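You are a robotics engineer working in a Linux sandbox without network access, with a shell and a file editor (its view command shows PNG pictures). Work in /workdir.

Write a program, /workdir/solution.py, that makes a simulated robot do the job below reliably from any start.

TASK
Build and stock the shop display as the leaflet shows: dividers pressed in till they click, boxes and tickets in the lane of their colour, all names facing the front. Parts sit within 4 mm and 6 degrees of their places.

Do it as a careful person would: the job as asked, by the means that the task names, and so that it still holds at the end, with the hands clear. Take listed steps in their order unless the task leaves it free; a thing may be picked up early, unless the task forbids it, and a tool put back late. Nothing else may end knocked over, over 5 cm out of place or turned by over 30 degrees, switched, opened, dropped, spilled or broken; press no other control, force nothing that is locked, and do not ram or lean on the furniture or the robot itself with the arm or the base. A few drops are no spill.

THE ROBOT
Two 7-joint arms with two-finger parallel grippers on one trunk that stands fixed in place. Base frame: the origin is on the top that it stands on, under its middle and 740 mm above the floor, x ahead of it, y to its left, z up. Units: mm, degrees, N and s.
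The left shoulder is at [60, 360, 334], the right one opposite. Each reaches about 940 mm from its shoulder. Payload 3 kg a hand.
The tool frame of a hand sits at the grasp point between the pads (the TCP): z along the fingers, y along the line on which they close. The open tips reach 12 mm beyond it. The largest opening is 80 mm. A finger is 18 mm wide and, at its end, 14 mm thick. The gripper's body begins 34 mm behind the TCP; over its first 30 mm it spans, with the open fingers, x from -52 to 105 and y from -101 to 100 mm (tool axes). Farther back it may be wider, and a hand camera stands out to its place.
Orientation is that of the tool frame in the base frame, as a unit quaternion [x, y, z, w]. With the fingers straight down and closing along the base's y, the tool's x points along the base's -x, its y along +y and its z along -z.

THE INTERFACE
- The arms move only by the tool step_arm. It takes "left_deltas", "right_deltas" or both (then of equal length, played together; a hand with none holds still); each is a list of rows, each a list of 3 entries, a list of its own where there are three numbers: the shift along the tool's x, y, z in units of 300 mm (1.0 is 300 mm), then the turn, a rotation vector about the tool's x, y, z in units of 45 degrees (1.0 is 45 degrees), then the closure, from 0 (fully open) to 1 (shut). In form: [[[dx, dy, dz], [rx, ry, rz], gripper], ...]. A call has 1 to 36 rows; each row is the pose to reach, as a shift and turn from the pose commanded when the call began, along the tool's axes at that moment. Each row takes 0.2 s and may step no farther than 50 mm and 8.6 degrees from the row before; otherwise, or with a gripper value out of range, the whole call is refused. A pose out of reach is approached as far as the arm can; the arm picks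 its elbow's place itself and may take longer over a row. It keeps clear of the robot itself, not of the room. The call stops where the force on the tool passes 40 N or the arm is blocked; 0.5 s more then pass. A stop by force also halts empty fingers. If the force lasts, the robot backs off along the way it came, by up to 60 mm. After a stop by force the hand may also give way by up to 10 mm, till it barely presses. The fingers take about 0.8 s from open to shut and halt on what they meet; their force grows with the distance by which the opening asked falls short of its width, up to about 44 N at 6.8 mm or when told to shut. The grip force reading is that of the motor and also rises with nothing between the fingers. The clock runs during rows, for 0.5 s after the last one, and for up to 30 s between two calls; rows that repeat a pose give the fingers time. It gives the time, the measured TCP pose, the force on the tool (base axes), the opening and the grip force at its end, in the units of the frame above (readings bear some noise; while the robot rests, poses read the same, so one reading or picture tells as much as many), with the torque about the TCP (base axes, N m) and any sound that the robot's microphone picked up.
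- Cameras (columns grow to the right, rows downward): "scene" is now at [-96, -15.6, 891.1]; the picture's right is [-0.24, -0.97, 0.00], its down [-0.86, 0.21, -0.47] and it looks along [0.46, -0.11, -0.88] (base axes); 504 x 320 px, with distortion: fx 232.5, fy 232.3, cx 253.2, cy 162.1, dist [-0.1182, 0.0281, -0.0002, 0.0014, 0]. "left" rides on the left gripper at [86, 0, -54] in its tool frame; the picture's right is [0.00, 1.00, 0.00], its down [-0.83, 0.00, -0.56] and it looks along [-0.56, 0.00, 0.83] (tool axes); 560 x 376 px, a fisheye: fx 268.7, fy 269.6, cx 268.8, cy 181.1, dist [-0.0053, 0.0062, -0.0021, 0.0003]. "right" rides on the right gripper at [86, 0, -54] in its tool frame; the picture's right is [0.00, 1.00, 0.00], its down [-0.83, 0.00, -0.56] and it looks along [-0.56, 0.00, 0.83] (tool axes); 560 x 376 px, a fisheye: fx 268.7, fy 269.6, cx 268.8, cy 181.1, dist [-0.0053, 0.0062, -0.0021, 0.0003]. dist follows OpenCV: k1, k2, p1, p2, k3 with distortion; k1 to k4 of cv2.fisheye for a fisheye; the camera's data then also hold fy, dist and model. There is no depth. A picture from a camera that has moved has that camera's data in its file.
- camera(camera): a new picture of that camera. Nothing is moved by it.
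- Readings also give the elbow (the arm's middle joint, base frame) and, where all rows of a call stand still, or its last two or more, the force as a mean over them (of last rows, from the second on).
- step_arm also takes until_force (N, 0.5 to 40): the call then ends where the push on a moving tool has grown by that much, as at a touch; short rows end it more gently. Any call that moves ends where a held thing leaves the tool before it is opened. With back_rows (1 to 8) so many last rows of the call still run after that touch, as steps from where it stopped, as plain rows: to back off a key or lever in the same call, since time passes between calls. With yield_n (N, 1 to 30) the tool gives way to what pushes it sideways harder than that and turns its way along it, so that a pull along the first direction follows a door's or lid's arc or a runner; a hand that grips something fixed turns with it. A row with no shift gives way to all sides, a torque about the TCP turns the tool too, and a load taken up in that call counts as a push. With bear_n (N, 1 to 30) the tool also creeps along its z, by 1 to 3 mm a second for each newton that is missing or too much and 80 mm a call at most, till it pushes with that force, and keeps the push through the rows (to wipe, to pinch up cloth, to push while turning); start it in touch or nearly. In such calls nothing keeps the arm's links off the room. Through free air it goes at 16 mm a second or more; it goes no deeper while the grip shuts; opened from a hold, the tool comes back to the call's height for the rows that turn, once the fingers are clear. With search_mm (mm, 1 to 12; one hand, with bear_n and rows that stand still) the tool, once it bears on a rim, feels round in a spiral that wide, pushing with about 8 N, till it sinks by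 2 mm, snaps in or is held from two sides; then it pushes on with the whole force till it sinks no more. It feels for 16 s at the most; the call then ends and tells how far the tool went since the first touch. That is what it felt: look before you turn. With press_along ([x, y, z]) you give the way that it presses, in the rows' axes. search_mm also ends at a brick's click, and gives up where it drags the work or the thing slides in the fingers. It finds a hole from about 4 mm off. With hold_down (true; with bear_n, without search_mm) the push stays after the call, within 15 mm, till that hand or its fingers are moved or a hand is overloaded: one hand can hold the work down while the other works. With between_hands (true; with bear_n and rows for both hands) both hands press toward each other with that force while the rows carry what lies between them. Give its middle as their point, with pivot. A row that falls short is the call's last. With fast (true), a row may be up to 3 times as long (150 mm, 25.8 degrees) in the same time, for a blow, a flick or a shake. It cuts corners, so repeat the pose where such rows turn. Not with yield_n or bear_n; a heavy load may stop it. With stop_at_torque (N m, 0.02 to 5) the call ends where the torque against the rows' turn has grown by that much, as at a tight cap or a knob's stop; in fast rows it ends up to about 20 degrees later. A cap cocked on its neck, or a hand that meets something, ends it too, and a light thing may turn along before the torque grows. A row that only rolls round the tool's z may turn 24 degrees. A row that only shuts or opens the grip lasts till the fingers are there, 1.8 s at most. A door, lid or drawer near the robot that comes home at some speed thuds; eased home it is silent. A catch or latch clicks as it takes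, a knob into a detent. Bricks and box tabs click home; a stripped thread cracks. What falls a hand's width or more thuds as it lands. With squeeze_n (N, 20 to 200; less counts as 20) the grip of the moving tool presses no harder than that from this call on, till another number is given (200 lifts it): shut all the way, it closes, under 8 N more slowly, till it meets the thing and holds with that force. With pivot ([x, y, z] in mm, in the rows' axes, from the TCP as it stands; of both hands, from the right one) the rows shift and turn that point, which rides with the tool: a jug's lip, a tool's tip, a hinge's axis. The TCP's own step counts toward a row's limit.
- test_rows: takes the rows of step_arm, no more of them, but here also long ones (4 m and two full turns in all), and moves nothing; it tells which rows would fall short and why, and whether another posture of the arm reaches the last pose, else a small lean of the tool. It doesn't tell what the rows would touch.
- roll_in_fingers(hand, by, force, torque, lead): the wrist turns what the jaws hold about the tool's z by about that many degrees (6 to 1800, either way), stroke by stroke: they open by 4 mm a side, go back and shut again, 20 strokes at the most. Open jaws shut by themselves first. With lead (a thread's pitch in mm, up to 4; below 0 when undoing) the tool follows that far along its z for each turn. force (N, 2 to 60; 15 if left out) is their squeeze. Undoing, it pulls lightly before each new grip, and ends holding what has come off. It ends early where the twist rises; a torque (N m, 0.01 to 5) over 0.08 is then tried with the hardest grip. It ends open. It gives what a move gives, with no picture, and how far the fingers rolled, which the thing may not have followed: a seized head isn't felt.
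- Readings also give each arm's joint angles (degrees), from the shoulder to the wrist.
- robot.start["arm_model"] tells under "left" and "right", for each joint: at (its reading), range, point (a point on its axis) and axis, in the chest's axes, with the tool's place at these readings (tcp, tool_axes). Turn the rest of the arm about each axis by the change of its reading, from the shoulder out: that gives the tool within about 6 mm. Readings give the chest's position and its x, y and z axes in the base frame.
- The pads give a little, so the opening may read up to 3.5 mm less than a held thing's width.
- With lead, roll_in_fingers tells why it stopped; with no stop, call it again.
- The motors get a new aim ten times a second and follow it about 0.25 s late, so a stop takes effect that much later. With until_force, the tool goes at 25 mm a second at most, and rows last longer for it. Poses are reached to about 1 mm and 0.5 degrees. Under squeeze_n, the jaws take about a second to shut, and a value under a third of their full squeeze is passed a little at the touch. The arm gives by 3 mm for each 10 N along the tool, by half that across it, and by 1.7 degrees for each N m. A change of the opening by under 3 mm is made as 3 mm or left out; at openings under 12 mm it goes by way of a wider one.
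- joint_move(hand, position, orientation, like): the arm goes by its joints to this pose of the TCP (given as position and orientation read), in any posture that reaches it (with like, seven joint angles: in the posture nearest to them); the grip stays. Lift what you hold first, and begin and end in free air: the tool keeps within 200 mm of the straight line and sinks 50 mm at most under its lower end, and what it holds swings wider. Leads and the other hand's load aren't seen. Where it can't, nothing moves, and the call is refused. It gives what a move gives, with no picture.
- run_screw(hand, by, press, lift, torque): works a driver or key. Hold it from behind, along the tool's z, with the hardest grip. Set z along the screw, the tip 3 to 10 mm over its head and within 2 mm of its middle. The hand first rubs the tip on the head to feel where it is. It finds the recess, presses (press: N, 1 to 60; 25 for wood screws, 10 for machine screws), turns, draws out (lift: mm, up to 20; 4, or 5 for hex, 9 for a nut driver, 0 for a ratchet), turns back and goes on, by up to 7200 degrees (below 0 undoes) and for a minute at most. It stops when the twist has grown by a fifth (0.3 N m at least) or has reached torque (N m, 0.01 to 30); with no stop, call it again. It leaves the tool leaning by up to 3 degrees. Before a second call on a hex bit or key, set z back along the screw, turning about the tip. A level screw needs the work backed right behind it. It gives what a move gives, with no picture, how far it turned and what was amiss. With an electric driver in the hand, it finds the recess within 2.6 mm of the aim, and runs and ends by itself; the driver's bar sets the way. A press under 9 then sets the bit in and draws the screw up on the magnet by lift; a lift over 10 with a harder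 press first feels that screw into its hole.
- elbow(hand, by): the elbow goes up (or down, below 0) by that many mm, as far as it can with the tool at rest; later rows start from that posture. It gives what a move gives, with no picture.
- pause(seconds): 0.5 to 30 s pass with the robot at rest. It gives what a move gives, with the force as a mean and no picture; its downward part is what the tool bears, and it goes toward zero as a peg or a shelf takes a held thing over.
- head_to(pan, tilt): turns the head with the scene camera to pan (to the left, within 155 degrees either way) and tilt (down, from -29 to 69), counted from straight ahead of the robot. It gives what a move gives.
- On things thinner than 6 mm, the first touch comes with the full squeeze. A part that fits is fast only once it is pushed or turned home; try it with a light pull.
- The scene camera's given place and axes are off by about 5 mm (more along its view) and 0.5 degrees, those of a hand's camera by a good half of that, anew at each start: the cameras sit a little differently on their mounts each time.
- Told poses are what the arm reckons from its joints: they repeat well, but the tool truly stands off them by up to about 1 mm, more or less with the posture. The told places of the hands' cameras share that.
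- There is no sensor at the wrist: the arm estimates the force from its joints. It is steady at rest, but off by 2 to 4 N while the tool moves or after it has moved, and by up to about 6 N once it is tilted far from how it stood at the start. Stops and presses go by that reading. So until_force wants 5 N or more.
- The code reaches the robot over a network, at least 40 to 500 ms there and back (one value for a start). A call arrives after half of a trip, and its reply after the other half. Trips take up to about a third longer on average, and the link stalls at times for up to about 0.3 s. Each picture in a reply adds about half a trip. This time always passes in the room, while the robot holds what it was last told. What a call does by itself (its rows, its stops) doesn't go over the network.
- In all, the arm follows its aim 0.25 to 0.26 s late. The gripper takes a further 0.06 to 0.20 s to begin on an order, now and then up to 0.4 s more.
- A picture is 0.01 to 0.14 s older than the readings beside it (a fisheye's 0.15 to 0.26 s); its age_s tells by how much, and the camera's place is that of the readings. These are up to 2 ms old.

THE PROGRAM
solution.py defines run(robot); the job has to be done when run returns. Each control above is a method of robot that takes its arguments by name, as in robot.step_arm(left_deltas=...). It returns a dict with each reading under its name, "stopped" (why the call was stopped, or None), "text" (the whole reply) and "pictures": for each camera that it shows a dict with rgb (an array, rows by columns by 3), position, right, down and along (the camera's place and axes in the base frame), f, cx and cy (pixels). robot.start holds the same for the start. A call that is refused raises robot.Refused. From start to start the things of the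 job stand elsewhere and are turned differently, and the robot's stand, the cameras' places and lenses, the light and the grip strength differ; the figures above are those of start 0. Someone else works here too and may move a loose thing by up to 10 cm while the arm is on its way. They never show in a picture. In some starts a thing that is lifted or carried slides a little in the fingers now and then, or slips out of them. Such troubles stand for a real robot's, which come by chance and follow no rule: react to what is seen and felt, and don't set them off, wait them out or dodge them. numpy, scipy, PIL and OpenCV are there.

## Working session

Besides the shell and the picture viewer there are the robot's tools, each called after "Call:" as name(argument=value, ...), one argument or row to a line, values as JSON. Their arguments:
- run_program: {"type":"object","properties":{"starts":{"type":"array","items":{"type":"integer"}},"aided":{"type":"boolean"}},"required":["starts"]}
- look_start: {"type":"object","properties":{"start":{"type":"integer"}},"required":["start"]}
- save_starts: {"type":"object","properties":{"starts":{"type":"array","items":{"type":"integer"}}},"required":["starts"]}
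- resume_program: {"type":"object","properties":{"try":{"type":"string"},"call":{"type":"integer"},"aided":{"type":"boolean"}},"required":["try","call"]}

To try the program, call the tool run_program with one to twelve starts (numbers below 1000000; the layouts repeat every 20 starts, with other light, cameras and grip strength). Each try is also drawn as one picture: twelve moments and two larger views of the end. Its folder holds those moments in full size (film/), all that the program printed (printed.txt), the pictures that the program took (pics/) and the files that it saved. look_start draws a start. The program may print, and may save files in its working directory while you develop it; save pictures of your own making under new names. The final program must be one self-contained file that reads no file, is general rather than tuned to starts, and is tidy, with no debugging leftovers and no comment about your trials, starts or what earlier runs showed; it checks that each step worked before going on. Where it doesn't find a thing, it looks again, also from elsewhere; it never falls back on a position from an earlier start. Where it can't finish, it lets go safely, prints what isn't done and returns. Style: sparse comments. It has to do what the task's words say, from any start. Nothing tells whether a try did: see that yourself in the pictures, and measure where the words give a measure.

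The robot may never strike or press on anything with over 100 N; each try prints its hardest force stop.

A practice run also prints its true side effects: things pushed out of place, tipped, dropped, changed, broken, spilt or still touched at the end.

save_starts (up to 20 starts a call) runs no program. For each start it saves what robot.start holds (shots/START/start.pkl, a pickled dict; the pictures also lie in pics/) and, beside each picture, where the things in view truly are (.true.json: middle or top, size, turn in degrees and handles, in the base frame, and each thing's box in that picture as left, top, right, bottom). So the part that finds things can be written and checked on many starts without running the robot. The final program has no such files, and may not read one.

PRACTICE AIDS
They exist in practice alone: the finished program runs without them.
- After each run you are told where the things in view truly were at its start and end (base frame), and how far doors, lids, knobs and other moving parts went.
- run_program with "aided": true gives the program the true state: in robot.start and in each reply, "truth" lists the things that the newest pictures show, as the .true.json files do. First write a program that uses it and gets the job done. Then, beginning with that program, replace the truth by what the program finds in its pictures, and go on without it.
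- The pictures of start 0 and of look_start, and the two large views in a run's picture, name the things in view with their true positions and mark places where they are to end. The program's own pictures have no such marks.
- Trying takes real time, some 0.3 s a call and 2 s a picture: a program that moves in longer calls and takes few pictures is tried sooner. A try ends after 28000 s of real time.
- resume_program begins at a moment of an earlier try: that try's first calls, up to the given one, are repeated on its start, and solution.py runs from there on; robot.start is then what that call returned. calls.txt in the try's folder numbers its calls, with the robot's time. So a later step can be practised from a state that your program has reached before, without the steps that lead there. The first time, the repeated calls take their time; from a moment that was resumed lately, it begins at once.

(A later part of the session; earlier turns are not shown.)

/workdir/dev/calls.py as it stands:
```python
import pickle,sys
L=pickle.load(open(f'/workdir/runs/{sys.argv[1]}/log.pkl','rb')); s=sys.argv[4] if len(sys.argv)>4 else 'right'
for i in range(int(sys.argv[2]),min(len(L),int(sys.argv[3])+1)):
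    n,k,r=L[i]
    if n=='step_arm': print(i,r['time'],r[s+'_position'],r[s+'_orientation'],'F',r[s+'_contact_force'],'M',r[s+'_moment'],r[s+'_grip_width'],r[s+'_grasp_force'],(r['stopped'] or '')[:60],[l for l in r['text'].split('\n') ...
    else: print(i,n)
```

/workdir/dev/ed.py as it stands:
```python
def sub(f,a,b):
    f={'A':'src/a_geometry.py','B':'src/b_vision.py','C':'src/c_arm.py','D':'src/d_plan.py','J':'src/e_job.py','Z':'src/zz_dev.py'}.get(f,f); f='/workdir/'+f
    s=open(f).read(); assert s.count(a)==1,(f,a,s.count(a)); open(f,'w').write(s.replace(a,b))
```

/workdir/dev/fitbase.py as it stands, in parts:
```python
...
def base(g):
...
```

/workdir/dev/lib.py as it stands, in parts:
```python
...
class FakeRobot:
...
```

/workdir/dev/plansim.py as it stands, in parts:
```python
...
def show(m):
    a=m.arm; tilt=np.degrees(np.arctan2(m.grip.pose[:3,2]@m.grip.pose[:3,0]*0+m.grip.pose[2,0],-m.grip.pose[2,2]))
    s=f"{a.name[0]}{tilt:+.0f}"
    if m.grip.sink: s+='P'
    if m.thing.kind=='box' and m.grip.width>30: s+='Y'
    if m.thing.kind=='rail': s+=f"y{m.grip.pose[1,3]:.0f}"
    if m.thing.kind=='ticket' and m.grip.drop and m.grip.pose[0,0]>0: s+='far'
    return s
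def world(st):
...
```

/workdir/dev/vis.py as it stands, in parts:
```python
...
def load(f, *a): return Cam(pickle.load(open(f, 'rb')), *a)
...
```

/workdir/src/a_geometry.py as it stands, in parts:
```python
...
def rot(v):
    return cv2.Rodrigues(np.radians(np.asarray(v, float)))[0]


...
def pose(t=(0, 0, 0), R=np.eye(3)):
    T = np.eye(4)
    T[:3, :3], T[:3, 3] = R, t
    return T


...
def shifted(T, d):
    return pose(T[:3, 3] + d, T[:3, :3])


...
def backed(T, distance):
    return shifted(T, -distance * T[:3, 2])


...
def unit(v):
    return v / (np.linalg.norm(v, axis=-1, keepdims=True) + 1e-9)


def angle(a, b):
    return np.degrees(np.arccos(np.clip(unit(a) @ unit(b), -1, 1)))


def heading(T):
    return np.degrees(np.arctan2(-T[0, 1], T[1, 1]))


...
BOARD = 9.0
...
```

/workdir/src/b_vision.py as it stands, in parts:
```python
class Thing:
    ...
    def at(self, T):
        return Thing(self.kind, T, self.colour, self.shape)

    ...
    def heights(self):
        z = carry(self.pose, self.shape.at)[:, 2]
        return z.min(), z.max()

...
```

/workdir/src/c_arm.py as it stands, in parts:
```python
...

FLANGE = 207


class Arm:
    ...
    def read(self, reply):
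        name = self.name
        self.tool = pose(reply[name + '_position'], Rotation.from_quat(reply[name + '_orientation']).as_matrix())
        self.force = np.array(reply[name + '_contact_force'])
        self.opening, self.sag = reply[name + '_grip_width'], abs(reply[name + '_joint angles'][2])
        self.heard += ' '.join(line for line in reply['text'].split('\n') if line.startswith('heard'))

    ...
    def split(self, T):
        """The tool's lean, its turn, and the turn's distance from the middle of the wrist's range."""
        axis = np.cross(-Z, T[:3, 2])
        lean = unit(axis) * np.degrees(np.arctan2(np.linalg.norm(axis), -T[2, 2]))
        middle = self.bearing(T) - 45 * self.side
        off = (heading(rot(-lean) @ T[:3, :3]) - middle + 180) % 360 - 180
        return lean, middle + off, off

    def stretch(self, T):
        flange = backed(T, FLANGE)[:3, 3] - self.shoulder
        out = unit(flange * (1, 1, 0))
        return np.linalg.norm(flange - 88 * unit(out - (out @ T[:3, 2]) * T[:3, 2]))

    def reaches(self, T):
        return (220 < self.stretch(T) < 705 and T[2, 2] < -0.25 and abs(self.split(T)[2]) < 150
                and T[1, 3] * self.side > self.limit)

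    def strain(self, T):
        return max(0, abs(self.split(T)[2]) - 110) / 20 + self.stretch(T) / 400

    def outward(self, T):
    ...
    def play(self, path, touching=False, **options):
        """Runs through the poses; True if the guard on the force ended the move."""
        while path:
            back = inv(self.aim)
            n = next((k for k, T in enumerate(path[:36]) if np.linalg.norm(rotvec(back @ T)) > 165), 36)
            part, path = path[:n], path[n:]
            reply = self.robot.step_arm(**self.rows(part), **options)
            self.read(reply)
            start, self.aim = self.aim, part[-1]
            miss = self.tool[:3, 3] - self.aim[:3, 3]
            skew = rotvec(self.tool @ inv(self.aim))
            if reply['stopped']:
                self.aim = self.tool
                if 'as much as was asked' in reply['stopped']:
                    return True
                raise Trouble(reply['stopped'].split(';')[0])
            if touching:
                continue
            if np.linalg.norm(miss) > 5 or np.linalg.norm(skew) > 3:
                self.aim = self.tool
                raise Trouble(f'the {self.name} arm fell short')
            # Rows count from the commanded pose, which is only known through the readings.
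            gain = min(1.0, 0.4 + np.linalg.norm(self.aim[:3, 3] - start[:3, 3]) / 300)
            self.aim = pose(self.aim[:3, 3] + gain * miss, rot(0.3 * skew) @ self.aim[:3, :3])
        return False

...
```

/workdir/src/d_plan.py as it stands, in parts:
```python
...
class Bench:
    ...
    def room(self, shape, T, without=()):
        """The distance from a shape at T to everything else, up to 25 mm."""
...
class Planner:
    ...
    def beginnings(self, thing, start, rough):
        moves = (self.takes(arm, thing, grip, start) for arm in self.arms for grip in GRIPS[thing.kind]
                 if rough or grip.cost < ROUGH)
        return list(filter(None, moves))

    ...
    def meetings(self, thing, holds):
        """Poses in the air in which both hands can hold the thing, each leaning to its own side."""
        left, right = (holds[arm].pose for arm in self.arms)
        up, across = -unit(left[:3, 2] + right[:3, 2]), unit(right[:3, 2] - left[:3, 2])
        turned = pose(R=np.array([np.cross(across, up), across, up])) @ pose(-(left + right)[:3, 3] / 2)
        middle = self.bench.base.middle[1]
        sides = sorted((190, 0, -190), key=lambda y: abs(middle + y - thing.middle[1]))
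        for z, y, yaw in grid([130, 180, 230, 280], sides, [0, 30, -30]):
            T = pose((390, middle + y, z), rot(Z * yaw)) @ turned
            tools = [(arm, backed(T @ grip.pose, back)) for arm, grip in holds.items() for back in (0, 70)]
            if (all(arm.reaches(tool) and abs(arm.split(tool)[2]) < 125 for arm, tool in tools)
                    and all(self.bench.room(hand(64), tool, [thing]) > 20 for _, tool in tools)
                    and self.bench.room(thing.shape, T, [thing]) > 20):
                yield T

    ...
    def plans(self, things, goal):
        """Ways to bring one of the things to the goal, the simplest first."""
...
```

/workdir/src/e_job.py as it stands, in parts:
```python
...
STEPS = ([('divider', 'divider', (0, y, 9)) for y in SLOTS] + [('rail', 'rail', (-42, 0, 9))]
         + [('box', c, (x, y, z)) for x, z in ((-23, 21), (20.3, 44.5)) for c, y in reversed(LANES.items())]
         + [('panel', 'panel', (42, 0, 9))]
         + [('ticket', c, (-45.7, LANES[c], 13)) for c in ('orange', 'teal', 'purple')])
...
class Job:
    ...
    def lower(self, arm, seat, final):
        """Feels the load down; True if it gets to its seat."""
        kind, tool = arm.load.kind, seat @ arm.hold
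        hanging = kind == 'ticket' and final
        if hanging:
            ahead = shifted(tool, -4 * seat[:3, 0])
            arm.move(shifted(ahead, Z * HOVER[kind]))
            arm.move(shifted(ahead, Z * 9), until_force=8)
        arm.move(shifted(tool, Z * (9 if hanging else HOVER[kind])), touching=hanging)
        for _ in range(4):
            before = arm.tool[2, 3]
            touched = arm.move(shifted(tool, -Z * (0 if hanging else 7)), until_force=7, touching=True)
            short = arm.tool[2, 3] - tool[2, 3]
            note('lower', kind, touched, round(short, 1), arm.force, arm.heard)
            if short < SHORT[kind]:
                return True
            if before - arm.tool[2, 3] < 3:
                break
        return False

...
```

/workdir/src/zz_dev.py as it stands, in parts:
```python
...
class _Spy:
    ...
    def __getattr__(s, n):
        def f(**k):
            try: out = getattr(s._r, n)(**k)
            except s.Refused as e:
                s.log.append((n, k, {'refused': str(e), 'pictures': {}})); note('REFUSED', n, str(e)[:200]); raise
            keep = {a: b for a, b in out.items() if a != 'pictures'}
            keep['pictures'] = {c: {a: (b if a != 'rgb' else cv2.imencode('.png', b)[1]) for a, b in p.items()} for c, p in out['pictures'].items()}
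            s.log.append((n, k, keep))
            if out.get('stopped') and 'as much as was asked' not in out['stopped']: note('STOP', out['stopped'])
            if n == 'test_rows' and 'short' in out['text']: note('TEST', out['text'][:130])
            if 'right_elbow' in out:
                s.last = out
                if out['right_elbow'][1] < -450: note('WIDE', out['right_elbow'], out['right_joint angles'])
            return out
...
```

```bash
cd /workdir; python dev/calls.py 026_start47 404 426 right; echo; python dev/calls.py 026_start47 157 168 right; sed -n '/^\[16[0-9]\]/p' runs/026_start47/notes.txt | cut -c1-200
```

```text
404 690.4 [464.4, -506.8, 319.9] [-0.217, 0.976, 0.0, -0.002] F [-0.5, -1.1, 0.1] M [0.23, -0.03, 0.0] 14.0 0.1  []
405 joint_move
406 joint_move
407 test_rows
408 test_rows
409 703.8 [199.3, 121.4, 89.7] [-0.001, 0.993, 0.0, 0.118] F [-0.9, -0.3, -0.2] M [0.2, -0.2, 0.02] 60.2 0.1  []
410 camera
411 704.9 [198.5, 121.3, 70.1] [-0.005, 0.992, 0.002, 0.124] F [-0.8, 0.6, 1.0] M [0.01, -0.05, -0.03] 60.2 0.1  []
412 706.4 [197.6, 120.8, 51.9] [-0.005, 0.992, 0.002, 0.124] F [-1.5, 0.3, 0.6] M [0.07, -0.15, 0.05] 60.2 0.0  []
413 708.2 [197.6, 120.8, 51.9] [-0.005, 0.992, 0.002, 0.124] F [-1.5, 0.3, 0.5] M [0.07, -0.16, 0.04] 39.4 19.2  []
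414 709.6 [197.7, 121.4, 74.0] [-0.005, 0.992, 0.002, 0.124] F [-0.6, -1.0, 0.0] M [0.32, -0.29, -0.04] 39.4 19.6  []
415 test_rows
416 713.8 [251.7, -85.5, 109.0] [-0.005, 0.992, 0.0, 0.124] F [-1.4, -0.5, 0.0] M [0.36, -0.34, 0.07] 39.4 19.8  []
417 camera
418 714.9 [246.2, -85.2, 108.9] [-0.005, 0.988, -0.003, 0.157] F [-0.7, -0.1, -0.6] M [0.24, -0.19, 0.01] 39.4 19.8  []
419 715.9 [245.7, -84.4, 97.5] [-0.005, 0.988, -0.003, 0.157] F [-1.6, -1.2, 0.3] M [0.14, -0.18, 0.18] 39.4 19.3  []
420 716.7 [245.6, -84.4, 97.5] [-0.005, 0.988, -0.003, 0.157] F [-1.7, -1.2, 0.3] M [0.15, -0.18, 0.18] 39.4 19.7  []
421 718.0 [246.0, -84.8, 119.4] [-0.005, 0.988, -0.003, 0.157] F [-1.2, -0.2, -1.5] M [0.15, -0.35, -0.01] 39.4 19.4  []
422 test_rows
423 722.1 [197.0, 121.3, 89.2] [-0.006, 0.993, 0.002, 0.122] F [-1.5, -0.6, -0.7] M [0.08, -0.23, 0.14] 39.4 19.5  []
424 camera
425 723.2 [197.2, 121.2, 88.2] [-0.006, 0.993, 0.002, 0.122] F [-1.7, -0.5, 0.3] M [0.19, -0.24, 0.13] 39.4 20.1  []
426 725.6 [198.0, 121.2, 51.4] [-0.006, 0.993, 0.002, 0.122] F [-1.2, -1.1, 0.5] M [0.13, -0.08, 0.07] 39.4 20.1 stopped in row 3 (right hand): the force on the tool changed []

157 camera
158 305.9 [343.6, -410.3, 61.8] [0.687, -0.679, 0.189, 0.18] F [0.6, 0.2, 0.2] M [0.26, 0.17, 0.05] 24.0 0.1  []
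159 307.4 [343.9, -410.2, 43.2] [0.687, -0.679, 0.189, 0.18] F [0.8, 0.8, 0.1] M [0.1, 0.11, 0.14] 24.0 0.1  []
160 308.8 [343.8, -410.2, 43.2] [0.686, -0.679, 0.188, 0.18] F [0.4, 0.8, 0.3] M [0.06, 0.12, 0.09] 3.2 33.7  []
161 310.2 [343.7, -410.1, 65.3] [0.687, -0.678, 0.189, 0.18] F [0.4, 0.1, -0.7] M [0.21, 0.2, -0.24] 3.2 34.6  []
162 test_rows
163 313.3 [380.9, -378.6, 87.2] [0.686, -0.68, 0.184, 0.182] F [0.2, 0.6, -0.4] M [0.14, 0.01, 0.03] 3.2 33.8  []
164 camera
165 314.4 [381.3, -378.7, 88.7] [0.682, -0.678, 0.196, 0.191] F [-0.1, 0.5, -1.4] M [0.23, -0.03, -0.12] 3.2 34.2  []
166 317.1 [380.8, -378.9, 43.2] [0.683, -0.679, 0.194, 0.189] F [0.2, 0.1, 0.9] M [0.09, 0.09, -0.14] 3.2 34.0 stopped in row 3 (right hand): the force on the tool passed  []
167 317.9 [381.3, -379.1, 43.5] [0.682, -0.68, 0.193, 0.187] F [0.4, 0.3, 1.4] M [0.03, 0.14, -0.18] 3.2 34.4  []
168 319.2 [381.2, -379.6, 64.9] [0.683, -0.679, 0.192, 0.186] F [0.9, 1.5, -2.1] M [-0.06, 0.05, -0.18] 3.2 34.1  []
[160] grasp rail right 4 3.2 [0.4 0.8 0.3] <err [-0.   0.1  0.9] yaw 1 tilt 0>
[164] held rail <err [0.4 0.7 0.9] yaw 1 tilt 0>
[164] hold rail [-0.31  1.34 -0.21] [1.63 0.03 0.15] 0.74 135 <err [0.1 1.6 0.7] yaw 1 tilt 0>
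[166] STOP stopped in row 3 (right hand): the force on the tool passed its limit at 40 N (the readings are from after the stop); the commanded pose is now the measured one
[166] TROUBLE stopped in row 3 (right hand): the force on the tool passed its limit at 40 N (the readings are from after the stop)
```

```bash
cd /workdir; grep -v "^\S* \(base\|lower\|press\|held\|stock\|grasp\|confirm\)" runs/026_start40/notes.txt | cut -c1-170 | head -70; python - <<'E'
import pickle
s=pickle.load(open('/workdir/shots/0/start.pkl','rb'))
import pprint
for j in s['arm_model']['right']['joints'] if 'joints' in s['arm_model']['right'] else s['arm_model']['right'].items(): print(j)
E
```

```text
[15] calibrate left [302.69 -39.83   8.55] 0.8828772183695928 [-0.15  2.52 -2.47]
[44] calibrate right [303.34 -41.02   9.  ] 0.8430559856076142 [-2.44 -0.46 -0.41]
[55] WIDE [-44.0, -474.1, 622.2] [31.7, -39.9, -31.0, 162.8, -34.9, 54.4, -92.5]
[62] STEP 0 ('divider', 'divider')
[66] pick divider right [24.  0. 53.] [ 1. 20. -0.] moved [-0.56  0.08  0.08] [-0.23 -0.01  0.78] 0.91 98 <err [ 0.2 -1.1  0.6] yaw 0 tilt 0>
[78] STEP 1 ('divider', 'divider')
[85] pick divider right [24.  0. 53.] [-0. 30.  0.] moved [-0.35  0.45  0.07] [-0.26 -0.   -0.14] 0.88 132 <err [ 0.5 -1.1  2. ] yaw 0 tilt 0>
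[97] STEP 2 ('divider', 'divider')
[104] pick divider right [24.  0. 53.] [ 0. 30.  0.] moved [-0.16  0.08  0.06] [ 0.08 -0.    0.07] 0.86 132 <err [ 0.6 -1.3  1.1] yaw 0 tilt 0>
[116] STEP 3 ('divider', 'divider')
[123] pick divider right [24.  0. 53.] [-0. 30. -0.] moved [-0.59 -0.02  0.07] [ 0.46  0.   -0.06] 0.84 132 <err [ 0.1 -1.4  0.7] yaw -0 tilt 0>
[139] STEP 4 ('rail', 'rail')
[143] pick panel right [  0. -10. 145.] [-3. -3. 90.] moved [-0.52 -0.11 -0.12] [-0.03 -0.58 -0.03] 0.92 164 <err [ 0.2 -1.3  1.4] yaw 0 tilt 4>
[156] pick rail right [ 0.  -9.  36.5] [  1.  -1. -86.] moved [ 0.09 -1.54  0.1 ] [ 0.04 -0.65  0.01] 0.65 229 <err [ 1.8 -2.3 -0.2] yaw 0 tilt 0>
[164] hold rail [ 0.58 -2.05 -1.79] [-1.32 -0.18  0.28] 0.68 148 <err [ 0.1  0.6 -0.4] yaw 0 tilt 1>
[169] hold rail [-0.38 -0.71 -1.44] [ 0.72  0.09 -0.13] 0.8 148 <err [ 0.8  0.6 -1.4] yaw -0 tilt 1>
[175] STEP 5 ('box', 'purple')
[183] pick purple box left [ 0.  0. 63.] [  0.  -0. -97.] moved [ 0.48  0.09 -0.06] [ 0.03  0.03 -1.46] 0.95 124 <err [-0.2  0.3 -0. ] yaw -0 tilt 0>
[195] STEP 6 ('box', 'orange')
[207] front orange box 0.0011733217034570892 0.5626684123967773 [ -0.56  -0.13 179.43] <err [-0.6  0.2 -0.8] yaw -1 tilt 0>
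[214] pick orange box left [ 0.  0. 63.] [  3.  15. -20.] moved [-0.31  0.25  0.16] [-0.12 -0.08 -0.37] 0.95 104 <err [-0.9  0.5 -0.1] yaw -0 tilt 0>
[226] STEP 7 ('box', 'teal')
[236] front teal box 0.022940955387087805 0.5183024338798863 [0.26 0.06 0.65] <err [-0.6  0.4 -0.9] yaw -0 tilt 0>
[240] pick teal box left [ 0.  0. 63.] [   0.    0. -100.] moved [-0.04 -0.35  0.21] [ 0.01  0.06 -0.15] 0.96 124 <err [-0.7  0.  -0.7] yaw -0 tilt 0>
[252] STEP 8 ('box', 'purple')
[259] pick purple box left [ 0.  0. 63.] [ -0.   0. -76.] moved [ 0.22  0.51 -0.15] [-0.16 -0.13 -0.03] 0.96 124 <err [-0.4  0.3 -0.3] yaw -0 tilt 0>
[271] STEP 9 ('box', 'orange')
[278] pick orange box left [ 0.  0. 63.] [  0.  -0. -91.] moved [0.18 0.08 0.18] [ 0.01 -0.01  0.36] 0.96 124 <err [-0.4  0.3 -0.6] yaw -0 tilt 0>
[290] STEP 10 ('box', 'teal')
[298] pick teal box right [ 0.  0. 63.] [ 0. -0. 95.] moved [ 1.58 -0.97  0.24] [ 0.05 -0.08  0.49] 0.96 126 <err [ 0.9 -0.6 -0.8] yaw -0 tilt 0>
[310] STEP 11 ('panel', 'panel')
[317] pick panel right [  0. -10. 145.] [-4. -4. 90.] moved [-1.31  0.33 -0.13] [-0.01 -0.99  0.06] 0.9 165 <err [-0.1 -1.7  1.6] yaw 0 tilt 5>
[324] hold panel [0.08 0.45 0.15] [0.03 0.03 0.19] 0.93 80 <err [ 0.7 -1.4  2. ] yaw 1 tilt 0>
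[329] STEP 12 ('ticket', 'orange')
[336] pick orange ticket right [-4.4   0.   43.64] [  0. -14.   0.] moved [ 1.8  -2.36  0.1 ] [0.01 1.16 0.02] 0.93 62 <err [ 1.2 -1.1 -0.3] yaw 0 tilt 0>
[350] STEP 13 ('ticket', 'teal')
[357] front teal ticket 0.04147348515899156 0.5 [ -0.85  -0.69 178.41] <err [-1.   0.1 -0.2] yaw -2 tilt 0>
[363] TEST right hand would fall short: row 3, 4, 5, 6, 7, 8, 9, 10, 11 (row 3: the arm would meet the other arm; short by 104.0 mm and 0.0 d
[365] TEST right hand would fall short: row 3, 4, 5, 6, 7, 8, 9, 10, 11, 12, 13, 14 (row 3: the arm would meet the other arm; short by 3.0 mm
[371] TEST right hand would fall short: row 3, 4, 5, 6, 7, 8, 9, 10, 11 (row 3: the arm would meet the other arm; short by 104.0 mm and 0.0 d
[377] TEST right hand would fall short: row 2, 3, 4, 5, 6, 7, 8, 9, 10, 11, 12 (row 2: the arm would meet the other arm; short by 17.0 mm and
[379] TEST right hand would fall short: row 6, 7, 8, 9, 10, 11 (row 6: the arm would meet the other arm; short by 109.0 mm and 1.0 degrees; a
[385] pick teal ticket right [ 0.  0. 34.] [ 23.  -1. 177.] moved [ 0.64 -0.89 -0.14] [-0.02  0.75  1.33] 0.93 62 <err [-0.4 -0.8 -0.3] yaw -0 tilt 0>
[401] pick teal ticket right [-4.4   0.   43.64] [ -0. -14.  -0.] moved [ 0.99 -0.96 -0.37] [-0.01  0.06 -0.36] 0.93 62 <err [ 0.5 -0.7 -0.4] yaw -1 tilt 0>
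[417] WIDE [210.0, -456.2, 607.9] [124.3, -38.7, -57.7, 139.4, -34.9, 68.0, 98.6]
[428] STEP 14 ('ticket', 'purple')
[436] TEST right hand would fall short: row 3, 4, 5, 6, 7, 8, 9, 10, 11, 12 (row 3: the arm would meet the other arm; short by 84.0 mm and 0.
[442] TEST right hand would fall short: row 9, 10, 11, 12 (row 9: the arm would meet the other arm; short by 16.0 mm and 22.0 degrees; anothe
[448] TEST right hand would fall short: row 3, 4, 5, 6, 7, 8, 9, 10, 11, 12 (row 3: the arm would meet the other arm; short by 84.0 mm and 0.
[454] TEST right hand would fall short: row 9, 10, 11, 12 (row 9: the arm would meet the other arm; short by 16.0 mm and 22.0 degrees; anothe
[466] pick purple ticket left [ 0.  0. 34.] [-0. 59.  0.] moved [-0.39  0.37 -0.02] [-0.02  0.18 -0.34] 0.83 38 <err [-0.9  0.3  0.1] yaw 0 tilt 0>
[487] pick purple ticket right [ 0.  0. 34.] [ 47.   0. 174.] moved [ 0.34 -0.56 -0.12] [ 0.03  0.19 -0.07] 0.88 62 <err [ 0.1 -0.6 -0.1] yaw -0 tilt 0>
[500] TEST right hand would fall short: row 2, 3 (row 2: the arm would meet the other arm; short by 101.0 mm and 0.0 degrees; another posture
[508] pick purple ticket left [-5.6   0.   43.28] [ 31.   0. 177.] moved [ 0.51  0.47 -0.18] [-0.03  0.53  0.08] 0.66 62 <err [ 0.1  0.8 -0.2] yaw -0 tilt 0>
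('at', [10.52, 3.84, 5.05, 118.13, -0.4, 58.1, 15.76])
('range', [[-164.0, 164.0], [-99.0, 99.0], [-164.0, 164.0], [6.0, 174.0], [-164.0, 164.0], [-33.0, 179.0], [-209.0, 119.0]])
('point', [[60.0, -360.0, 0.0], [60.0, -360.0, 0.0], [80.8, -356.1, 315.3], [160.1, -334.0, 309.8], [515.8, -234.2, 176.6], [515.8, -234.2, 176.6], [600.4, -210.3, 69.5]])
('axis', [[0.0, 0.0, 1.0], [-0.1826, 0.9832, 0.0], [0.0658, 0.0122, 0.9978], [-0.2682, 0.9633, 0.0059], [0.8165, 0.2306, -0.5292], [-0.2718, 0.9624, 0.0], [-0.001, -0.0002, -1.0]])
('slides', [False, False, False, False, False, False, False])
('tcp', [600.3, -210.3, -30.5])
('tool_axes', [[-1.0, -0.0001, 0.001], [-0.0001, 1.0, -0.0002], [-0.001, -0.0002, -1.0]])
```

```bash
cd /workdir; cat > /tmp/ik.py <<'E'
import sys; sys.path.insert(0,'/workdir/dev')
from lib import *
def wrist(self,T):
    flange, z = backed(T, FLANGE)[:3, 3] - self.shoulder, T[:3, 2]
    wrist = flange - 88*unit(flange*(1,1,0))
    for _ in range(4):
        d = np.clip(np.linalg.norm(wrist),100,719)
        dip = 12.1 + np.degrees(np.arccos((d*d+393**2-327**2)/(2*d*393)))
        forearm = rot(dip*unit(np.cross(Z,wrist))) @ unit(wrist)
        hinge = unit(np.cross(forearm,z))
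        wrist = flange - 88*np.cross(z,hinge)
    roll = self.side*np.degrees(np.arctan2(-hinge@T[:3,0], hinge@T[:3,1]))
    return np.linalg.norm(wrist), angle(forearm,z), roll
rows=[]
for d in sorted(glob.glob('/workdir/runs/026*')+glob.glob('/workdir/runs/024*')):
    L=pickle.load(open(d+'/log.pkl','rb')); arms={n:Arm(FakeRobot(L),n) for n in('left','right')}
    for i,(n,k,r) in enumerate(L):
        if n!='step_arm' or 'left_position' not in r: continue
        a=arms['left' if 'left_deltas' in k else 'right']; a.read(r); J=r[a.name+'_joint angles']
        w=wrist(a,a.tool); rows.append((int(d[-2:]),i,a.side,a.stretch(a.tool),*w,a.side*a.split(a.tool)[2]-45,*J[2:]))
R=np.array(rows); print(len(R))
np.set_printoptions(precision=0,suppress=True)
print('run call side stretch | d bend roll nominal | j3 j4 j5 j6 j7')
wrap=lambda x:(x+180)%360-180
for lo,hi in((0,10),(10,15),(15,20),(20,25),(25,30),(30,40),(40,180)):
    k=(R[:,5]>=lo)&(R[:,5]<hi)
    if k.any(): print(lo,hi,k.sum(),'exact',np.percentile(abs(wrap(R[k,6]-R[k,12])),[50,90,100]),'neg',np.percentile(abs(wrap(-R[k,6]-R[k,12])),[50,90,100]),'nominal',np.percentile(abs(wrap(R[k,7]-R[k,12])),[50,90,100]))
k=np.argsort(R[:,5]); 
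seen=set()
for x in R[k][:400]:
    key=(x[0],x[1]//25)
    if key not in seen and len(seen)<22: seen.add(key); print(x)
E
python /tmp/ik.py
```

```text
2213
run call side stretch | d bend roll nominal | j3 j4 j5 j6 j7
0 10 37 exact [ 2. 13. 18.] neg [141. 162. 171.] nominal [ 3. 12. 16.]
10 15 126 exact [ 4. 25. 97.] neg [129. 160. 179.] nominal [25. 54. 58.]
15 20 153 exact [ 2. 13. 47.] neg [127. 159. 180.] nominal [ 8. 50. 55.]
20 25 273 exact [ 4. 24. 71.] neg [133. 159. 180.] nominal [15. 36. 44.]
25 30 303 exact [ 4. 31. 58.] neg [118. 171. 180.] nominal [ 5. 30. 48.]
30 40 586 exact [ 4. 19. 65.] neg [ 67. 157. 180.] nominal [ 7. 24. 66.]
40 180 735 exact [ 5. 19. 63.] neg [ 58. 125. 179.] nominal [ 8. 19. 53.]
[ 24. 166.  -1. 233. 234.   1. -79. -73.  -0. 170.   4.   0. -76.]
[ 36. 125.  -1. 240. 241.   1. -82. -74.  -2. 169.  -0.   0. -73.]
[ 40. 157.  -1. 238. 238.   3. 106. 103.   9. 169. -16.   4. 114.]
[  26.  127.   -1.  258.  258.    3.  -91.  -92.   -6.  166.   17.    4. -104.]
[ 36. 124.  -1. 234. 234.   4. -72. -74.  -2. 170.  -1.   4. -73.]
[ 29. 185.  -1. 270. 270.   5. -77. -75.  11. 163. -22.   6. -59.]
[ 36. 155.   1. 231. 231.   8.   6.   7.  13. 171.  -2.   8.   8.]
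[ 40. 186.   1. 241. 241.   8. -52. -53.   2. 169.  -2.   8. -52.]
[ 31. 376.   1. 240. 240.   8. -54. -54. -45. 169.  18.   9. -66.]
[ 29. 201.   1. 246. 246.   9. -65. -66.   6. 168.  -3.   9. -64.]
[ 24. 181.   1. 247. 247.   9. -66. -65.   4. 168.  -2.   9. -64.]
[ 40. 281.   1. 251. 251.   9. -80. -80.  -1. 167.   1.   9. -80.]
[ 23. 240.   1. 263. 263.  10. -71. -72.   6. 165.  -4.  10. -70.]
[ 40. 262.   1. 275. 275.  11. -53. -52.   1. 163.   1.  11. -53.]
[  47.  326.    1.  281.  281.   11. -108. -108.   -0.  162.   -0.   11. -108.]
[ 26. 178.   1. 273. 273.  11. -28. -30.  17. 163. -11.  12. -22.]
[ 26. 270.   1. 234. 264.  12. 111.  62. 148. 166.  51.  -6.  27.]
[ 26. 123.  -1. 249. 249.  12. -92. -92. -15. 168.   2.  12. -93.]
[ 29. 274.   1. 294. 294.  12. -88. -89.   5. 160.  -5.  12. -85.]
[ 29. 275.   1. 294. 294.  12. -88. -89.   5. 160.  -5.  12. -85.]
[ 31. 415.   1. 276. 297.  12. 105.  65. 118. 154.  84.  25.   9.]
[ 36. 321.  -1. 246. 264.  12.  88.  54.  23. 164. -50.  11.  91.]
```

```bash
cd /workdir; python - <<'E'
import sys; sys.path.insert(0,'dev')
from ed import sub
sub('C','''    def reaches(self, T):
        return (220 < self.stretch(T) < 705 and T[2, 2] < -0.25 and abs(self.split(T)[2]) < 150
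                and T[1, 3] * self.side > self.limit)

    def strain(self, T):
        return max(0, abs(self.split(T)[2]) - 110) / 20 + self.stretch(T) / 400
''','''    def roll(self, T):
        """How far the last joint is from the middle of its range, with the elbow straight up."""
        flange = wrist = backed(T, FLANGE)[:3, 3] - self.shoulder
        hinge = unit(cross(Z, flange))
        for _ in range(3):
            wrist = flange - 88 * cross(T[:3, 2], hinge)
            far = np.clip(np.linalg.norm(wrist), 100, 715)
            dip = 12 + np.degrees(np.arccos((far ** 2 + FOREARM ** 2 - UPPER_ARM ** 2) / (2 * far * FOREARM)))
            hinge = unit(cross(rot(dip * unit(cross(Z, wrist))) @ wrist, T[:3, 2]))
        rough = self.split(T)[2]
        roll = np.degrees(np.arctan2(-hinge @ T[:3, 0], hinge @ T[:3, 1])) + 45 * self.side
        return max(abs(rough), abs(rough + (roll - rough + 180) % 360 - 180))

    def reaches(self, T):
        return (T[2, 2] < -0.25 and T[1, 3] * self.side > self.limit and 220 < self.stretch(T) < 705
                and self.roll(T) < 150)

    def strain(self, T):
        return max(0, self.roll(T) - 110) / 20 + self.stretch(T) / 400
''')
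sub('C','FLANGE = 207\n','UPPER_ARM, FOREARM, FLANGE = 327, 393, 207\n')
sub('C','flange = wrist = backed','flange = backed')
sub('A','''def angle(a, b):''','''def cross(a, b):
    return np.array([a[1] * b[2] - a[2] * b[1], a[2] * b[0] - a[0] * b[2], a[0] * b[1] - a[1] * b[0]])


def angle(a, b):''')
sub('C','axis = np.cross(-Z, T[:3, 2])','axis = cross(-Z, T[:3, 2])')
sub('D','abs(arm.split(tool)[2]) < 125','arm.roll(tool) < 130')
sub('C','''                if 'as much as was asked' in reply['stopped']:
''','''                if 'until_force' in options and 'the force on the tool' in reply['stopped']:
''')
sub('J','''shifted(tool, -Z * (0 if hanging else 7))''','''shifted(tool, -Z * (0 if hanging else 5))''')
E
python - <<'E'
import sys; sys.path.insert(0,'/workdir/dev')
from lib import *
L=pickle.load(open('/workdir/runs/026_start47/log.pkl','rb')); a=Arm(FakeRobot(L),'right')
for i in (412,416,418,419):
    a.read(L[i][2]); print(a.roll(a.tool), a.split(a.tool)[2], L[i][2]['right_joint angles'], a.roll(shifted(a.tool,-Z*36)))
import collections
print(collections.Counter(re.sub(r'\d+','',r['stopped'])[:120] for d in glob.glob('/workdir/runs/02*') if (re:=__import__('re')) and __import__('os').path.exists(d+'/log.pkl') for n,k,r in pickle.load(open(d+'/log.pkl','rb')) if r.get('stopped')))
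E
```

```text
157.28422266332254 -124.18352739618354 [67.0, 24.0, 6.1, 135.1, -45.3, 22.7, 114.1] 164.58746970344708
154.224561539369 -107.25456823758113 [37.1, -5.6, 13.4, 168.4, -50.7, 12.5, 99.3] 188.44115375725076
165.42410772739925 -110.54531371424304 [35.2, -5.8, 16.5, 167.7, -62.8, 14.2, 112.1] 190.3989962976714
173.2413297584349 -110.69347263950424 [33.9, -2.5, 17.1, 166.0, -70.0, 14.3, 118.6] 197.06397254929252
Counter({'stopped in row  (right hand): the force on the tool changed by as much as was asked; the commanded pose now lies on the ': 202, 'stopped in row  (left hand): the force on the tool changed by as much as was asked; the commanded pose now lies on the r': 53, 'stopped in row  (right hand): the arm was blocked (forearm on something outside); the commanded pose is now the measured': 18, 'stopped in row  (right hand): the held thing left the tool; the commanded pose is now the measured one': 6, 'stopped (right hand): the arm was blocked (forearm on something outside); the commanded pose is now the measured one': 6, 'stopped in row  (right hand): the arm was blocked; the commanded pose is now the measured one': 4, 'stopped in row  (left hand): the held thing left the tool; the commanded pose is now the measured one': 3, 'stopped in row  (right hand): the force on the tool passed its limit at  N (the readings are from after the stop); the c': 1})
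```

```bash
cd /workdir; sed -i 's/and self.roll(T) < 150)/and self.roll(T) < 155)/' src/c_arm.py; (python dev/plansim.py 0 1 3 4 5 > /tmp/a.txt &  python dev/plansim.py 6 7 8 11 15 16 > /tmp/b.txt; wait); cat /tmp/a.txt /tmp/b.txt
```

```text
0: d:r+20 d:r+30 d:r+30 d:r+30 r:slide-100>r+0y-9 b:l+0 b:l+15 b:l+0 b:l+0 b:l+0 b:r+0 p:r+0 t:r+20far t:r+0>l+30far t:r+52>l+20far 6
1: d:r+20 d:r+30 d:r+30 d:r+30 r:slide+100>r-30y9>r+15y-9 b:l+15 b:r+0 b:l+0 b:l+0 b:l+0 b:r+0 p:r+0 t:r-14>r+20far t:r-15>r-14 t:r-30>r-15>r+20far 26
3: d:r+30 d:r+30 d:r+30 d:r+30 r:l+0y54>l+0y9 b:r+0 b:r+0 b:l+0 b:l+0Y b:l+0 b:r+0 p:r+0 t:r+14far>l-14 t:r+20far t:r+0>l+30far 9
4: d:r+20 d:r+20 d:r+20 d:r+20 r:slide+130>r-30y-9>r+0y-9 b:l+0 b:l+15 b:l+0 b:l+0Y b:l+0 b:r+0 p:r+0 t:r+20far t:r+0>l+30far t:r+0>l+30far 21
5: d:r+20 d:r+30 d:r+30 d:r+30 r:slide-100>r+30y0>r+0y-9 b:l+0 b:l+15 b:l+0 b:l+0 b:l+0 b:r+0 p:r+0 t:r+20far t:r+0>l+30far t:r+52>l+20far 17
6: d:r+20 d:r+20 d:r+20 d:r+20 r:slide+130>r+0y-9 b:r+0 b:l+0 b:l+0 b:l+0Y b:l+0 b:r+0 p:r+0 t:l+20far t:r+20far t:r-14>l+30far 6
7: d:r+30 d:r+30 d:r+30 d:r+20 r:slide-100>r+30y0>r+15y-9 b:l+0 b:r+0 b:r+0 b:r+0 b:l+0 b:r+0 p:r+0 t:l+20far t:r+14far>l+20far t:r+0>l+30far 27
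8: d:r+20 d:r+20 d:r+20 d:r+20 r:slide+130>r+0y-9 b:l+0 b:l+15 b:r+0 b:l+0Y b:l+0 b:l+0>l+0 p:r+0 t:r+20far t:r+0>l+30far t:r+0>l+30far 9
11: d:r+20 d:r+20 d:r+20 d:r+20 r:slide+100>r+30y-75>r+0y-9 b:r+0 b:r+0 b:r+0 b:r+0 b:l+0 b:l+0 p:r+0 t:l+20far t:r+20far t:r-14>l+20far 24
15: d:r+20 d:r+20 d:r+20 d:r+20 r:slide+130>r+0y-9 b:r+0 b:r+0 b:l+15 b:r+0Y b:l+0 b:l+0 p:r+0 t:l+20far t:r+20far t:r-14>l+20far 6
16: d:r+20 d:r+20 d:r+20 d:r+20 r:slide+130>r+0y-9 b:l+0 b:l+0 b:l+0 b:l+0Y b:l+0 b:r+0 p:r+0 t:r+20far t:r+20far t:l+30>r+20far 6
```

```bash
cd /workdir; sed -i 's|max(0, self.roll(T) - 110) / 20|max(0, self.roll(T) - 125) / 20|' src/c_arm.py; cat > dev/slips.py <<'E'
import pickle,sys,glob,os,numpy as np
for d in sorted(sum([glob.glob(f'/workdir/runs/{p}*') for p in sys.argv[1:]],[])):
    if not os.path.exists(d+'/log.pkl'): continue
    L=pickle.load(open(d+'/log.pkl','rb')); picks=0; t0=0
    for i,(n,k,r) in enumerate(L):
        if 'squeeze_n' in k: picks+=1; t0=r['time']; s='left' if 'left_deltas' in k else 'right'; p0=np.array(r[s+'_position']); w=r[s+'_grip_width']
        if 'left the tool' in (r.get('stopped') or ''):
            p=np.array(r[s+'_position']); out=''
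            for m,kk,rr in L[i+1:i+40]:
                if m=='camera' and 'truth' in rr:
                    c=[(t['name'],t['centre'],t['tilt']) for t in rr['truth'] if np.linalg.norm(np.array(t['centre'])[:2]-p[:2])<130 and (t['tilt']>6)]
                    if c: out=c; break
            print(d.split('/')[-1],i,'pick',picks,'w',w,'dt',round(r['time']-t0,1),'t',r['time'],'from',p0,'moved',(p-p0).round(),out)
E
python dev/slips.py 01 02
```

```text
020_start0 274 pick 15 w 25.5 dt 2.9 t 510.1 from [328.  289.3  72.5] moved [  1.  -0. 107.] 
020_start1 225 pick 9 w 25.0 dt 3.5 t 391.4 from [288.1 265.5  72.1] moved [ -2. -50. 106.] [('orange plaster box', [293.0, 294.0, 44.0], 44)]
020_start7 193 pick 9 w 25.3 dt 3.5 t 366.4 from [287.   30.7  73.1] moved [ -3. -88.  90.] [('purple cotton bud box', [339.0, -21.0, 22.0], 90)]
021_start7 8 pick 1 w 23.0 dt 3.5 t 365.9 from [287.8  30.9  73.2] moved [ -3. -88.  89.] 
024_start23 120 pick 5 w 3.2 dt 1.4 t 249.1 from [ 398.6 -200.6   42.4] moved [ 0.  0. 22.] 
024_start23 276 pick 14 w 4.0 dt 4.2 t 578.0 from [ 404.5 -370.5  154.7] moved [  0.  -1. 119.] 
024_start26 143 pick 7 w 25.4 dt 3.4 t 253.3 from [338.4  80.1  73. ] moved [ -3. -78.  90.] 
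024_start29 395 pick 16 w 39.6 dt 33.2 t 675.2 from [251.3 269.1  42.4] moved [  6. -79.  -4.] [('teal price ticket', [283.0, 190.0, 11.0], 90)]
024_start31 337 pick 10 w 25.5 dt 2.9 t 561.4 from [437.8 114.4  71. ] moved [ -0.  -4. 100.] [('purple cotton bud box', [386.0, 98.0, 22.0], 90)]
```

```bash
cd /workdir; cat > dev/lying.py <<'E'
import sys; sys.path.insert(0,'/workdir/dev')
from plansim import *
def case(seed,kind):
    rng=np.random.default_rng(seed)
    st=int(rng.choice([0,1,6,7,8,15,16,19])); job=world(st); b=job.bench
    n=int(rng.choice([i for i,s in enumerate(STEPS) if s[0]==kind]))
    def near(k,c,g): return min([t for t in b.things if (t.kind,t.colour)==(k,c) and not t.placed],key=lambda t:np.linalg.norm(t.middle-g[:3,3]))
    for k,c,p in STEPS[:n]:
        g=b.base.pose@pose(p); t=near(k,c,g); t.pose=g; t.placed=True
    k,c,p=STEPS[n]; goal=b.base.pose@pose(p); t=near(k,c,goal)
    m=t.middle
    for _ in range(300):
        S={'box':[Y*90,-Y*90,Y*90,-Y*90,X*90,-X*90,X*180],'ticket':[Y*90,-Y*90],'divider':[X*90,-X*90],'rail':[Y*90,Y*-109.3],'panel':[Y*90,-Y*90]}[k]; s=S[rng.integers(len(S))]
        R=rot(Z*(rng.uniform(0,360) if k not in('rail','panel') else rng.normal()*20))@rot(s); T=pose(np.r_[m[:2]+rng.normal(size=2)*40,0],R)@pose(-t.shape.middle)
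        T=shifted(T,Z*(BOARD-t.at(T).heights[0]))
        rel=t.at(T).middle-b.base.pose[:3,3]
        if b.room(t.shape,shifted(T,Z*2),[t])>2.5 and abs(rel[0])<135 and abs(rel[1])<395: break
    t.pose=T
    return st,job,t,goal,s
if __name__=='__main__':
  for seed in range(int(sys.argv[2]),int(sys.argv[3])):
    st,job,t,goal,s=case(seed,sys.argv[1]); P=job.planner; b=job.bench
    t0=time.time(); pl=next(P.plans([t],goal),None)
    print(seed,st,s,(t.middle-b.base.pose[:3,3]).round(),len(P.beginnings(t,t.pose,True)),'>'.join(m.thing.kind[0]+show(m)+(f'@{m.target[2,3]:.0f}' if m.handed else '') for m in pl) if pl else 'NONE',round(time.time()-t0),flush=True)
E
(timeout 500 python dev/lying.py box 0 15 > /tmp/a.txt & timeout 500 python dev/lying.py box 15 30 > /tmp/b.txt; wait); cat /tmp/a.txt /tmp/b.txt
```

```text
0 16 [ -0. -90.  -0.] [ 89. 234.  13.] 3 bl-68Y@133>br-30Y>bl+0 4
1 7 [-90.  -0.  -0.] [ 33. 291.  23.] 4 bl+135@285>br-60Y 2
2 16 [ -0. -90.  -0.] [ 24. 243.  13.] 0 NONE 1
3 16 [ -0. -90.  -0.] [-38. 152.  13.] 6 br-68Y@147>bl+0Y 3
4 15 [180.   0.   0.] [ 11. 274.  36.] 57 bl-112Y@158>br+0 3
5 15 [ 0. 90.  0.] [102. 385.  13.] 14 bl+90Y@145>br-15Y>bl+0 3
6 7 [ -0. -90.  -0.] [ 79. 296.  13.] 2 br-68Y@133>bl+30Y 2
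7 19 [90.  0.  0.] [ 49. 237.  23.] 17 bl-45>bl+0 2
8 15 [ -0. -90.  -0.] [-29. 176.  13.] 4 bl-90Y@148>br+0Y>br+0 4
9 7 [ 0. 90.  0.] [ 86. 373.  13.] 32 br-112Y@155>bl+0 2
10 16 [ 0. 90.  0.] [-17. 301.  13.] 27 bl-112Y@155>br+0 2
11 1 [-90.  -0.  -0.] [-35. 158.  23.] 2 bl-68@245>br+15 2
12 8 [180.   0.   0.] [-40. 202.  36.] 23 bl-135@168>br+15 3
13 19 [-90.  -0.  -0.] [ 70. 360.  23.] 34 bl+60>bl+0 1
14 1 [ 0. 90.  0.] [ 86. 360.  13.] 8 bl-90Y@94>br+0Y>br+0 2
15 19 [-90.  -0.  -0.] [106. 372.  23.] 12 br-90@144>bl+0 2
16 8 [ -0. -90.  -0.] [107. 240.  13.] 0 NONE 1
17 15 [ 0. 90.  0.] [-17. 249.  13.] 28 bl-90Y@248>br+0Y>bl+0 6
18 19 [-90.  -0.  -0.] [ 91. 173.  23.] 4 bl-68@245>br+15 2
19 8 [180.   0.   0.] [127. 146.  36.] 12 br-158@186>bl-45 2
20 19 [ -0. -90.  -0.] [ -2. 272.  13.] 4 bl+90Y@140>br-15Y>bl+0 4
21 6 [90.  0.  0.] [ 72. 288.  23.] 5 br+60 0
22 16 [-90.  -0.  -0.] [102. 125.  23.] 10 br-90@144>bl+0 3
23 0 [90.  0.  0.] [121. 364.  23.] 14 br+60 0
24 7 [-90.  -0.  -0.] [-22. 241.  23.] 8 bl-90@149>br+15 2
25 8 [ 0. 90.  0.] [ 40. 151.  13.] 0 NONE 2
26 16 [ -0. -90.  -0.] [ 91. 166.  13.] 10 bl-90Y@152>br+0Y>bl+0 4
27 0 [ 0. 90.  0.] [ 77. 385.  13.] 7 bl-112Y@155>br+0 1
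28 15 [180.   0.   0.] [-15. 293.  36.] 58 bl-112@155>br+0 3
29 19 [90.  0.  0.] [-22. 173.  23.] 5 bl+112@151>br+0 2
```

```bash
cd /workdir; python - <<'E'
import sys; sys.path.insert(0,'dev')
from ed import sub
sub('dev/lying.py','''    t0=time.time(); pl=next(P.plans([t],goal),None)
    print(seed,st,s,(t.middle-b.base.pose[:3,3]).round(),len(P.beginnings(t,t.pose,True)),''','''    t0=time.time(); pre=''
    if t.kind=='divider':
        for o,(k,c,p) in zip([o for o in b.things if o.kind=='divider' and o is not t and not o.placed],STEPS[3::-1]): b.things.remove(o)
    pl=next(P.plans([t],goal),None)
    if pl and pl[0].thing is not t:
        m=pl[0]; pre=f'slide{(m.target-m.start)[1,3]:+.0f}'; m.thing.pose=m.target; pl=next(P.plans([t],goal),None)
    print(seed,st,s,(t.middle-b.base.pose[:3,3]).round(),round(heading(t.pose)),pre,len(P.beginnings(t,t.pose,True)),''')
E
(timeout 560 python dev/lying.py rail 0 10 > /tmp/a.txt & (timeout 280 python dev/lying.py divider 0 10; timeout 280 python dev/lying.py ticket 0 10) > /tmp/b.txt; wait); cat /tmp/a.txt; echo; cat /tmp/b.txt
```

```text
0 16 [  -0.  -109.3   -0. ] [  40. -246.    4.] -3 slide-50 2 rr+180Py54@163>rl+0y-9>rr+15y-9 47
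1 7 [  -0.  -109.3   -0. ] [  50. -322.    4.] 16 slide+50 5 rr+180Py-68@173>rl+15y-9>rl+0y9 74
2 16 [ 0. 90.  0.] [  -3. -348.    6.] -10 slide+100 4 rr+180Py54@163>rl+15y9 17
3 16 [  -0.  -109.3   -0. ] [  33. -260.    4.] -8 slide+75 1 rr+180Py-54@280>rl+30y-9>rr+15y-9 57
4 15 [ 0. 90.  0.] [  12. -264.    6.] 0  0 NONE 91
5 15 [  -0.  -109.3   -0. ] [  27. -253.    4.] -26 slide-100 2 rr+180Py54@219>rl-15y-9>rl+0y9 98
6 7 [  -0.  -109.3   -0. ] [  59. -263.    4.] 6 slide-100 3 rr+180Py54@169>rl-15y-9>rl+0y9 63
7 19 [  -0.  -109.3   -0. ] [  26. -306.    4.] 6 slide+50 2 rr+180Py-54@164>rl+0y54>rl+0y9 45
8 15 [  -0.  -109.3   -0. ] [  -1. -234.    4.] -4  0 NONE 2

0 16 [90.  0.  0.] [-144. -255.    2.] 143  0 NONE 1
1 7 [-90.  -0.  -0.] [-186. -286.    2.] 93  0 NONE 1
2 16 [90.  0.  0.] [ -44. -143.    2.] -14  3 dr+0P@103>dl+0 2
3 16 [90.  0.  0.] [ -40. -139.    2.] -13  3 dr+0P@260>dl-30 2
4 15 [90.  0.  0.] [-117. -383.    2.] -169  0 NONE 1
5 15 [90.  0.  0.] [  -8. -353.    2.] -77  0 NONE 2
6 7 [-90.  -0.  -0.] [  -2. -249.    2.] -147  0 NONE 1
7 19 [-90.  -0.  -0.] [ -72. -227.    2.] -97  0 NONE 1
8 15 [90.  0.  0.] [ -55. -272.    2.] -47  0 NONE 1
9 7 [90.  0.  0.] [-100. -393.    2.] -143  0 NONE 1
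0 16 [ 0. 90.  0.] [-64. 264.   2.] -127  4 tr+180P@254>tl-30>tr+20far 2
1 7 [ 0. 90.  0.] [-15. 216.   2.] -174  6 tr+180P@254>tl-30>tr+14far>tl+20far 5
2 16 [ -0. -90.  -0.] [-61. 168.   2.] -123  3 tr+0P@253>tl-14 2
3 16 [ -0. -90.  -0.] [-127.  138.    2.] 155  2 tr+90P@256>tl-14 2
4 15 [ 0. 90.  0.] [-41. 267.   2.] 48  8 tl+180P@204>tr-30>tr-14>tl-14 5
5 15 [ 0. 90.  0.] [  8. 301.   2.] -112  8 tr+180P@204>tl-30>tr-14>tl-20 5
6 7 [ 0. 90.  0.] [-28. 259.   2.] -54  5 tr+180P@254>tl-30>tr+14far>tl-14 6
7 19 [ -0. -90.  -0.] [-58. 228.   2.] -111  3 tr+0P@252>tl-30>tl+30far 2
8 15 [ 0. 90.  0.] [-114.   87.    2.] 115  7 NONE 5
9 7 [ -0. -90.  -0.] [-12. 302.   2.] -97  5 tr-90P@206>tl-14 1
```

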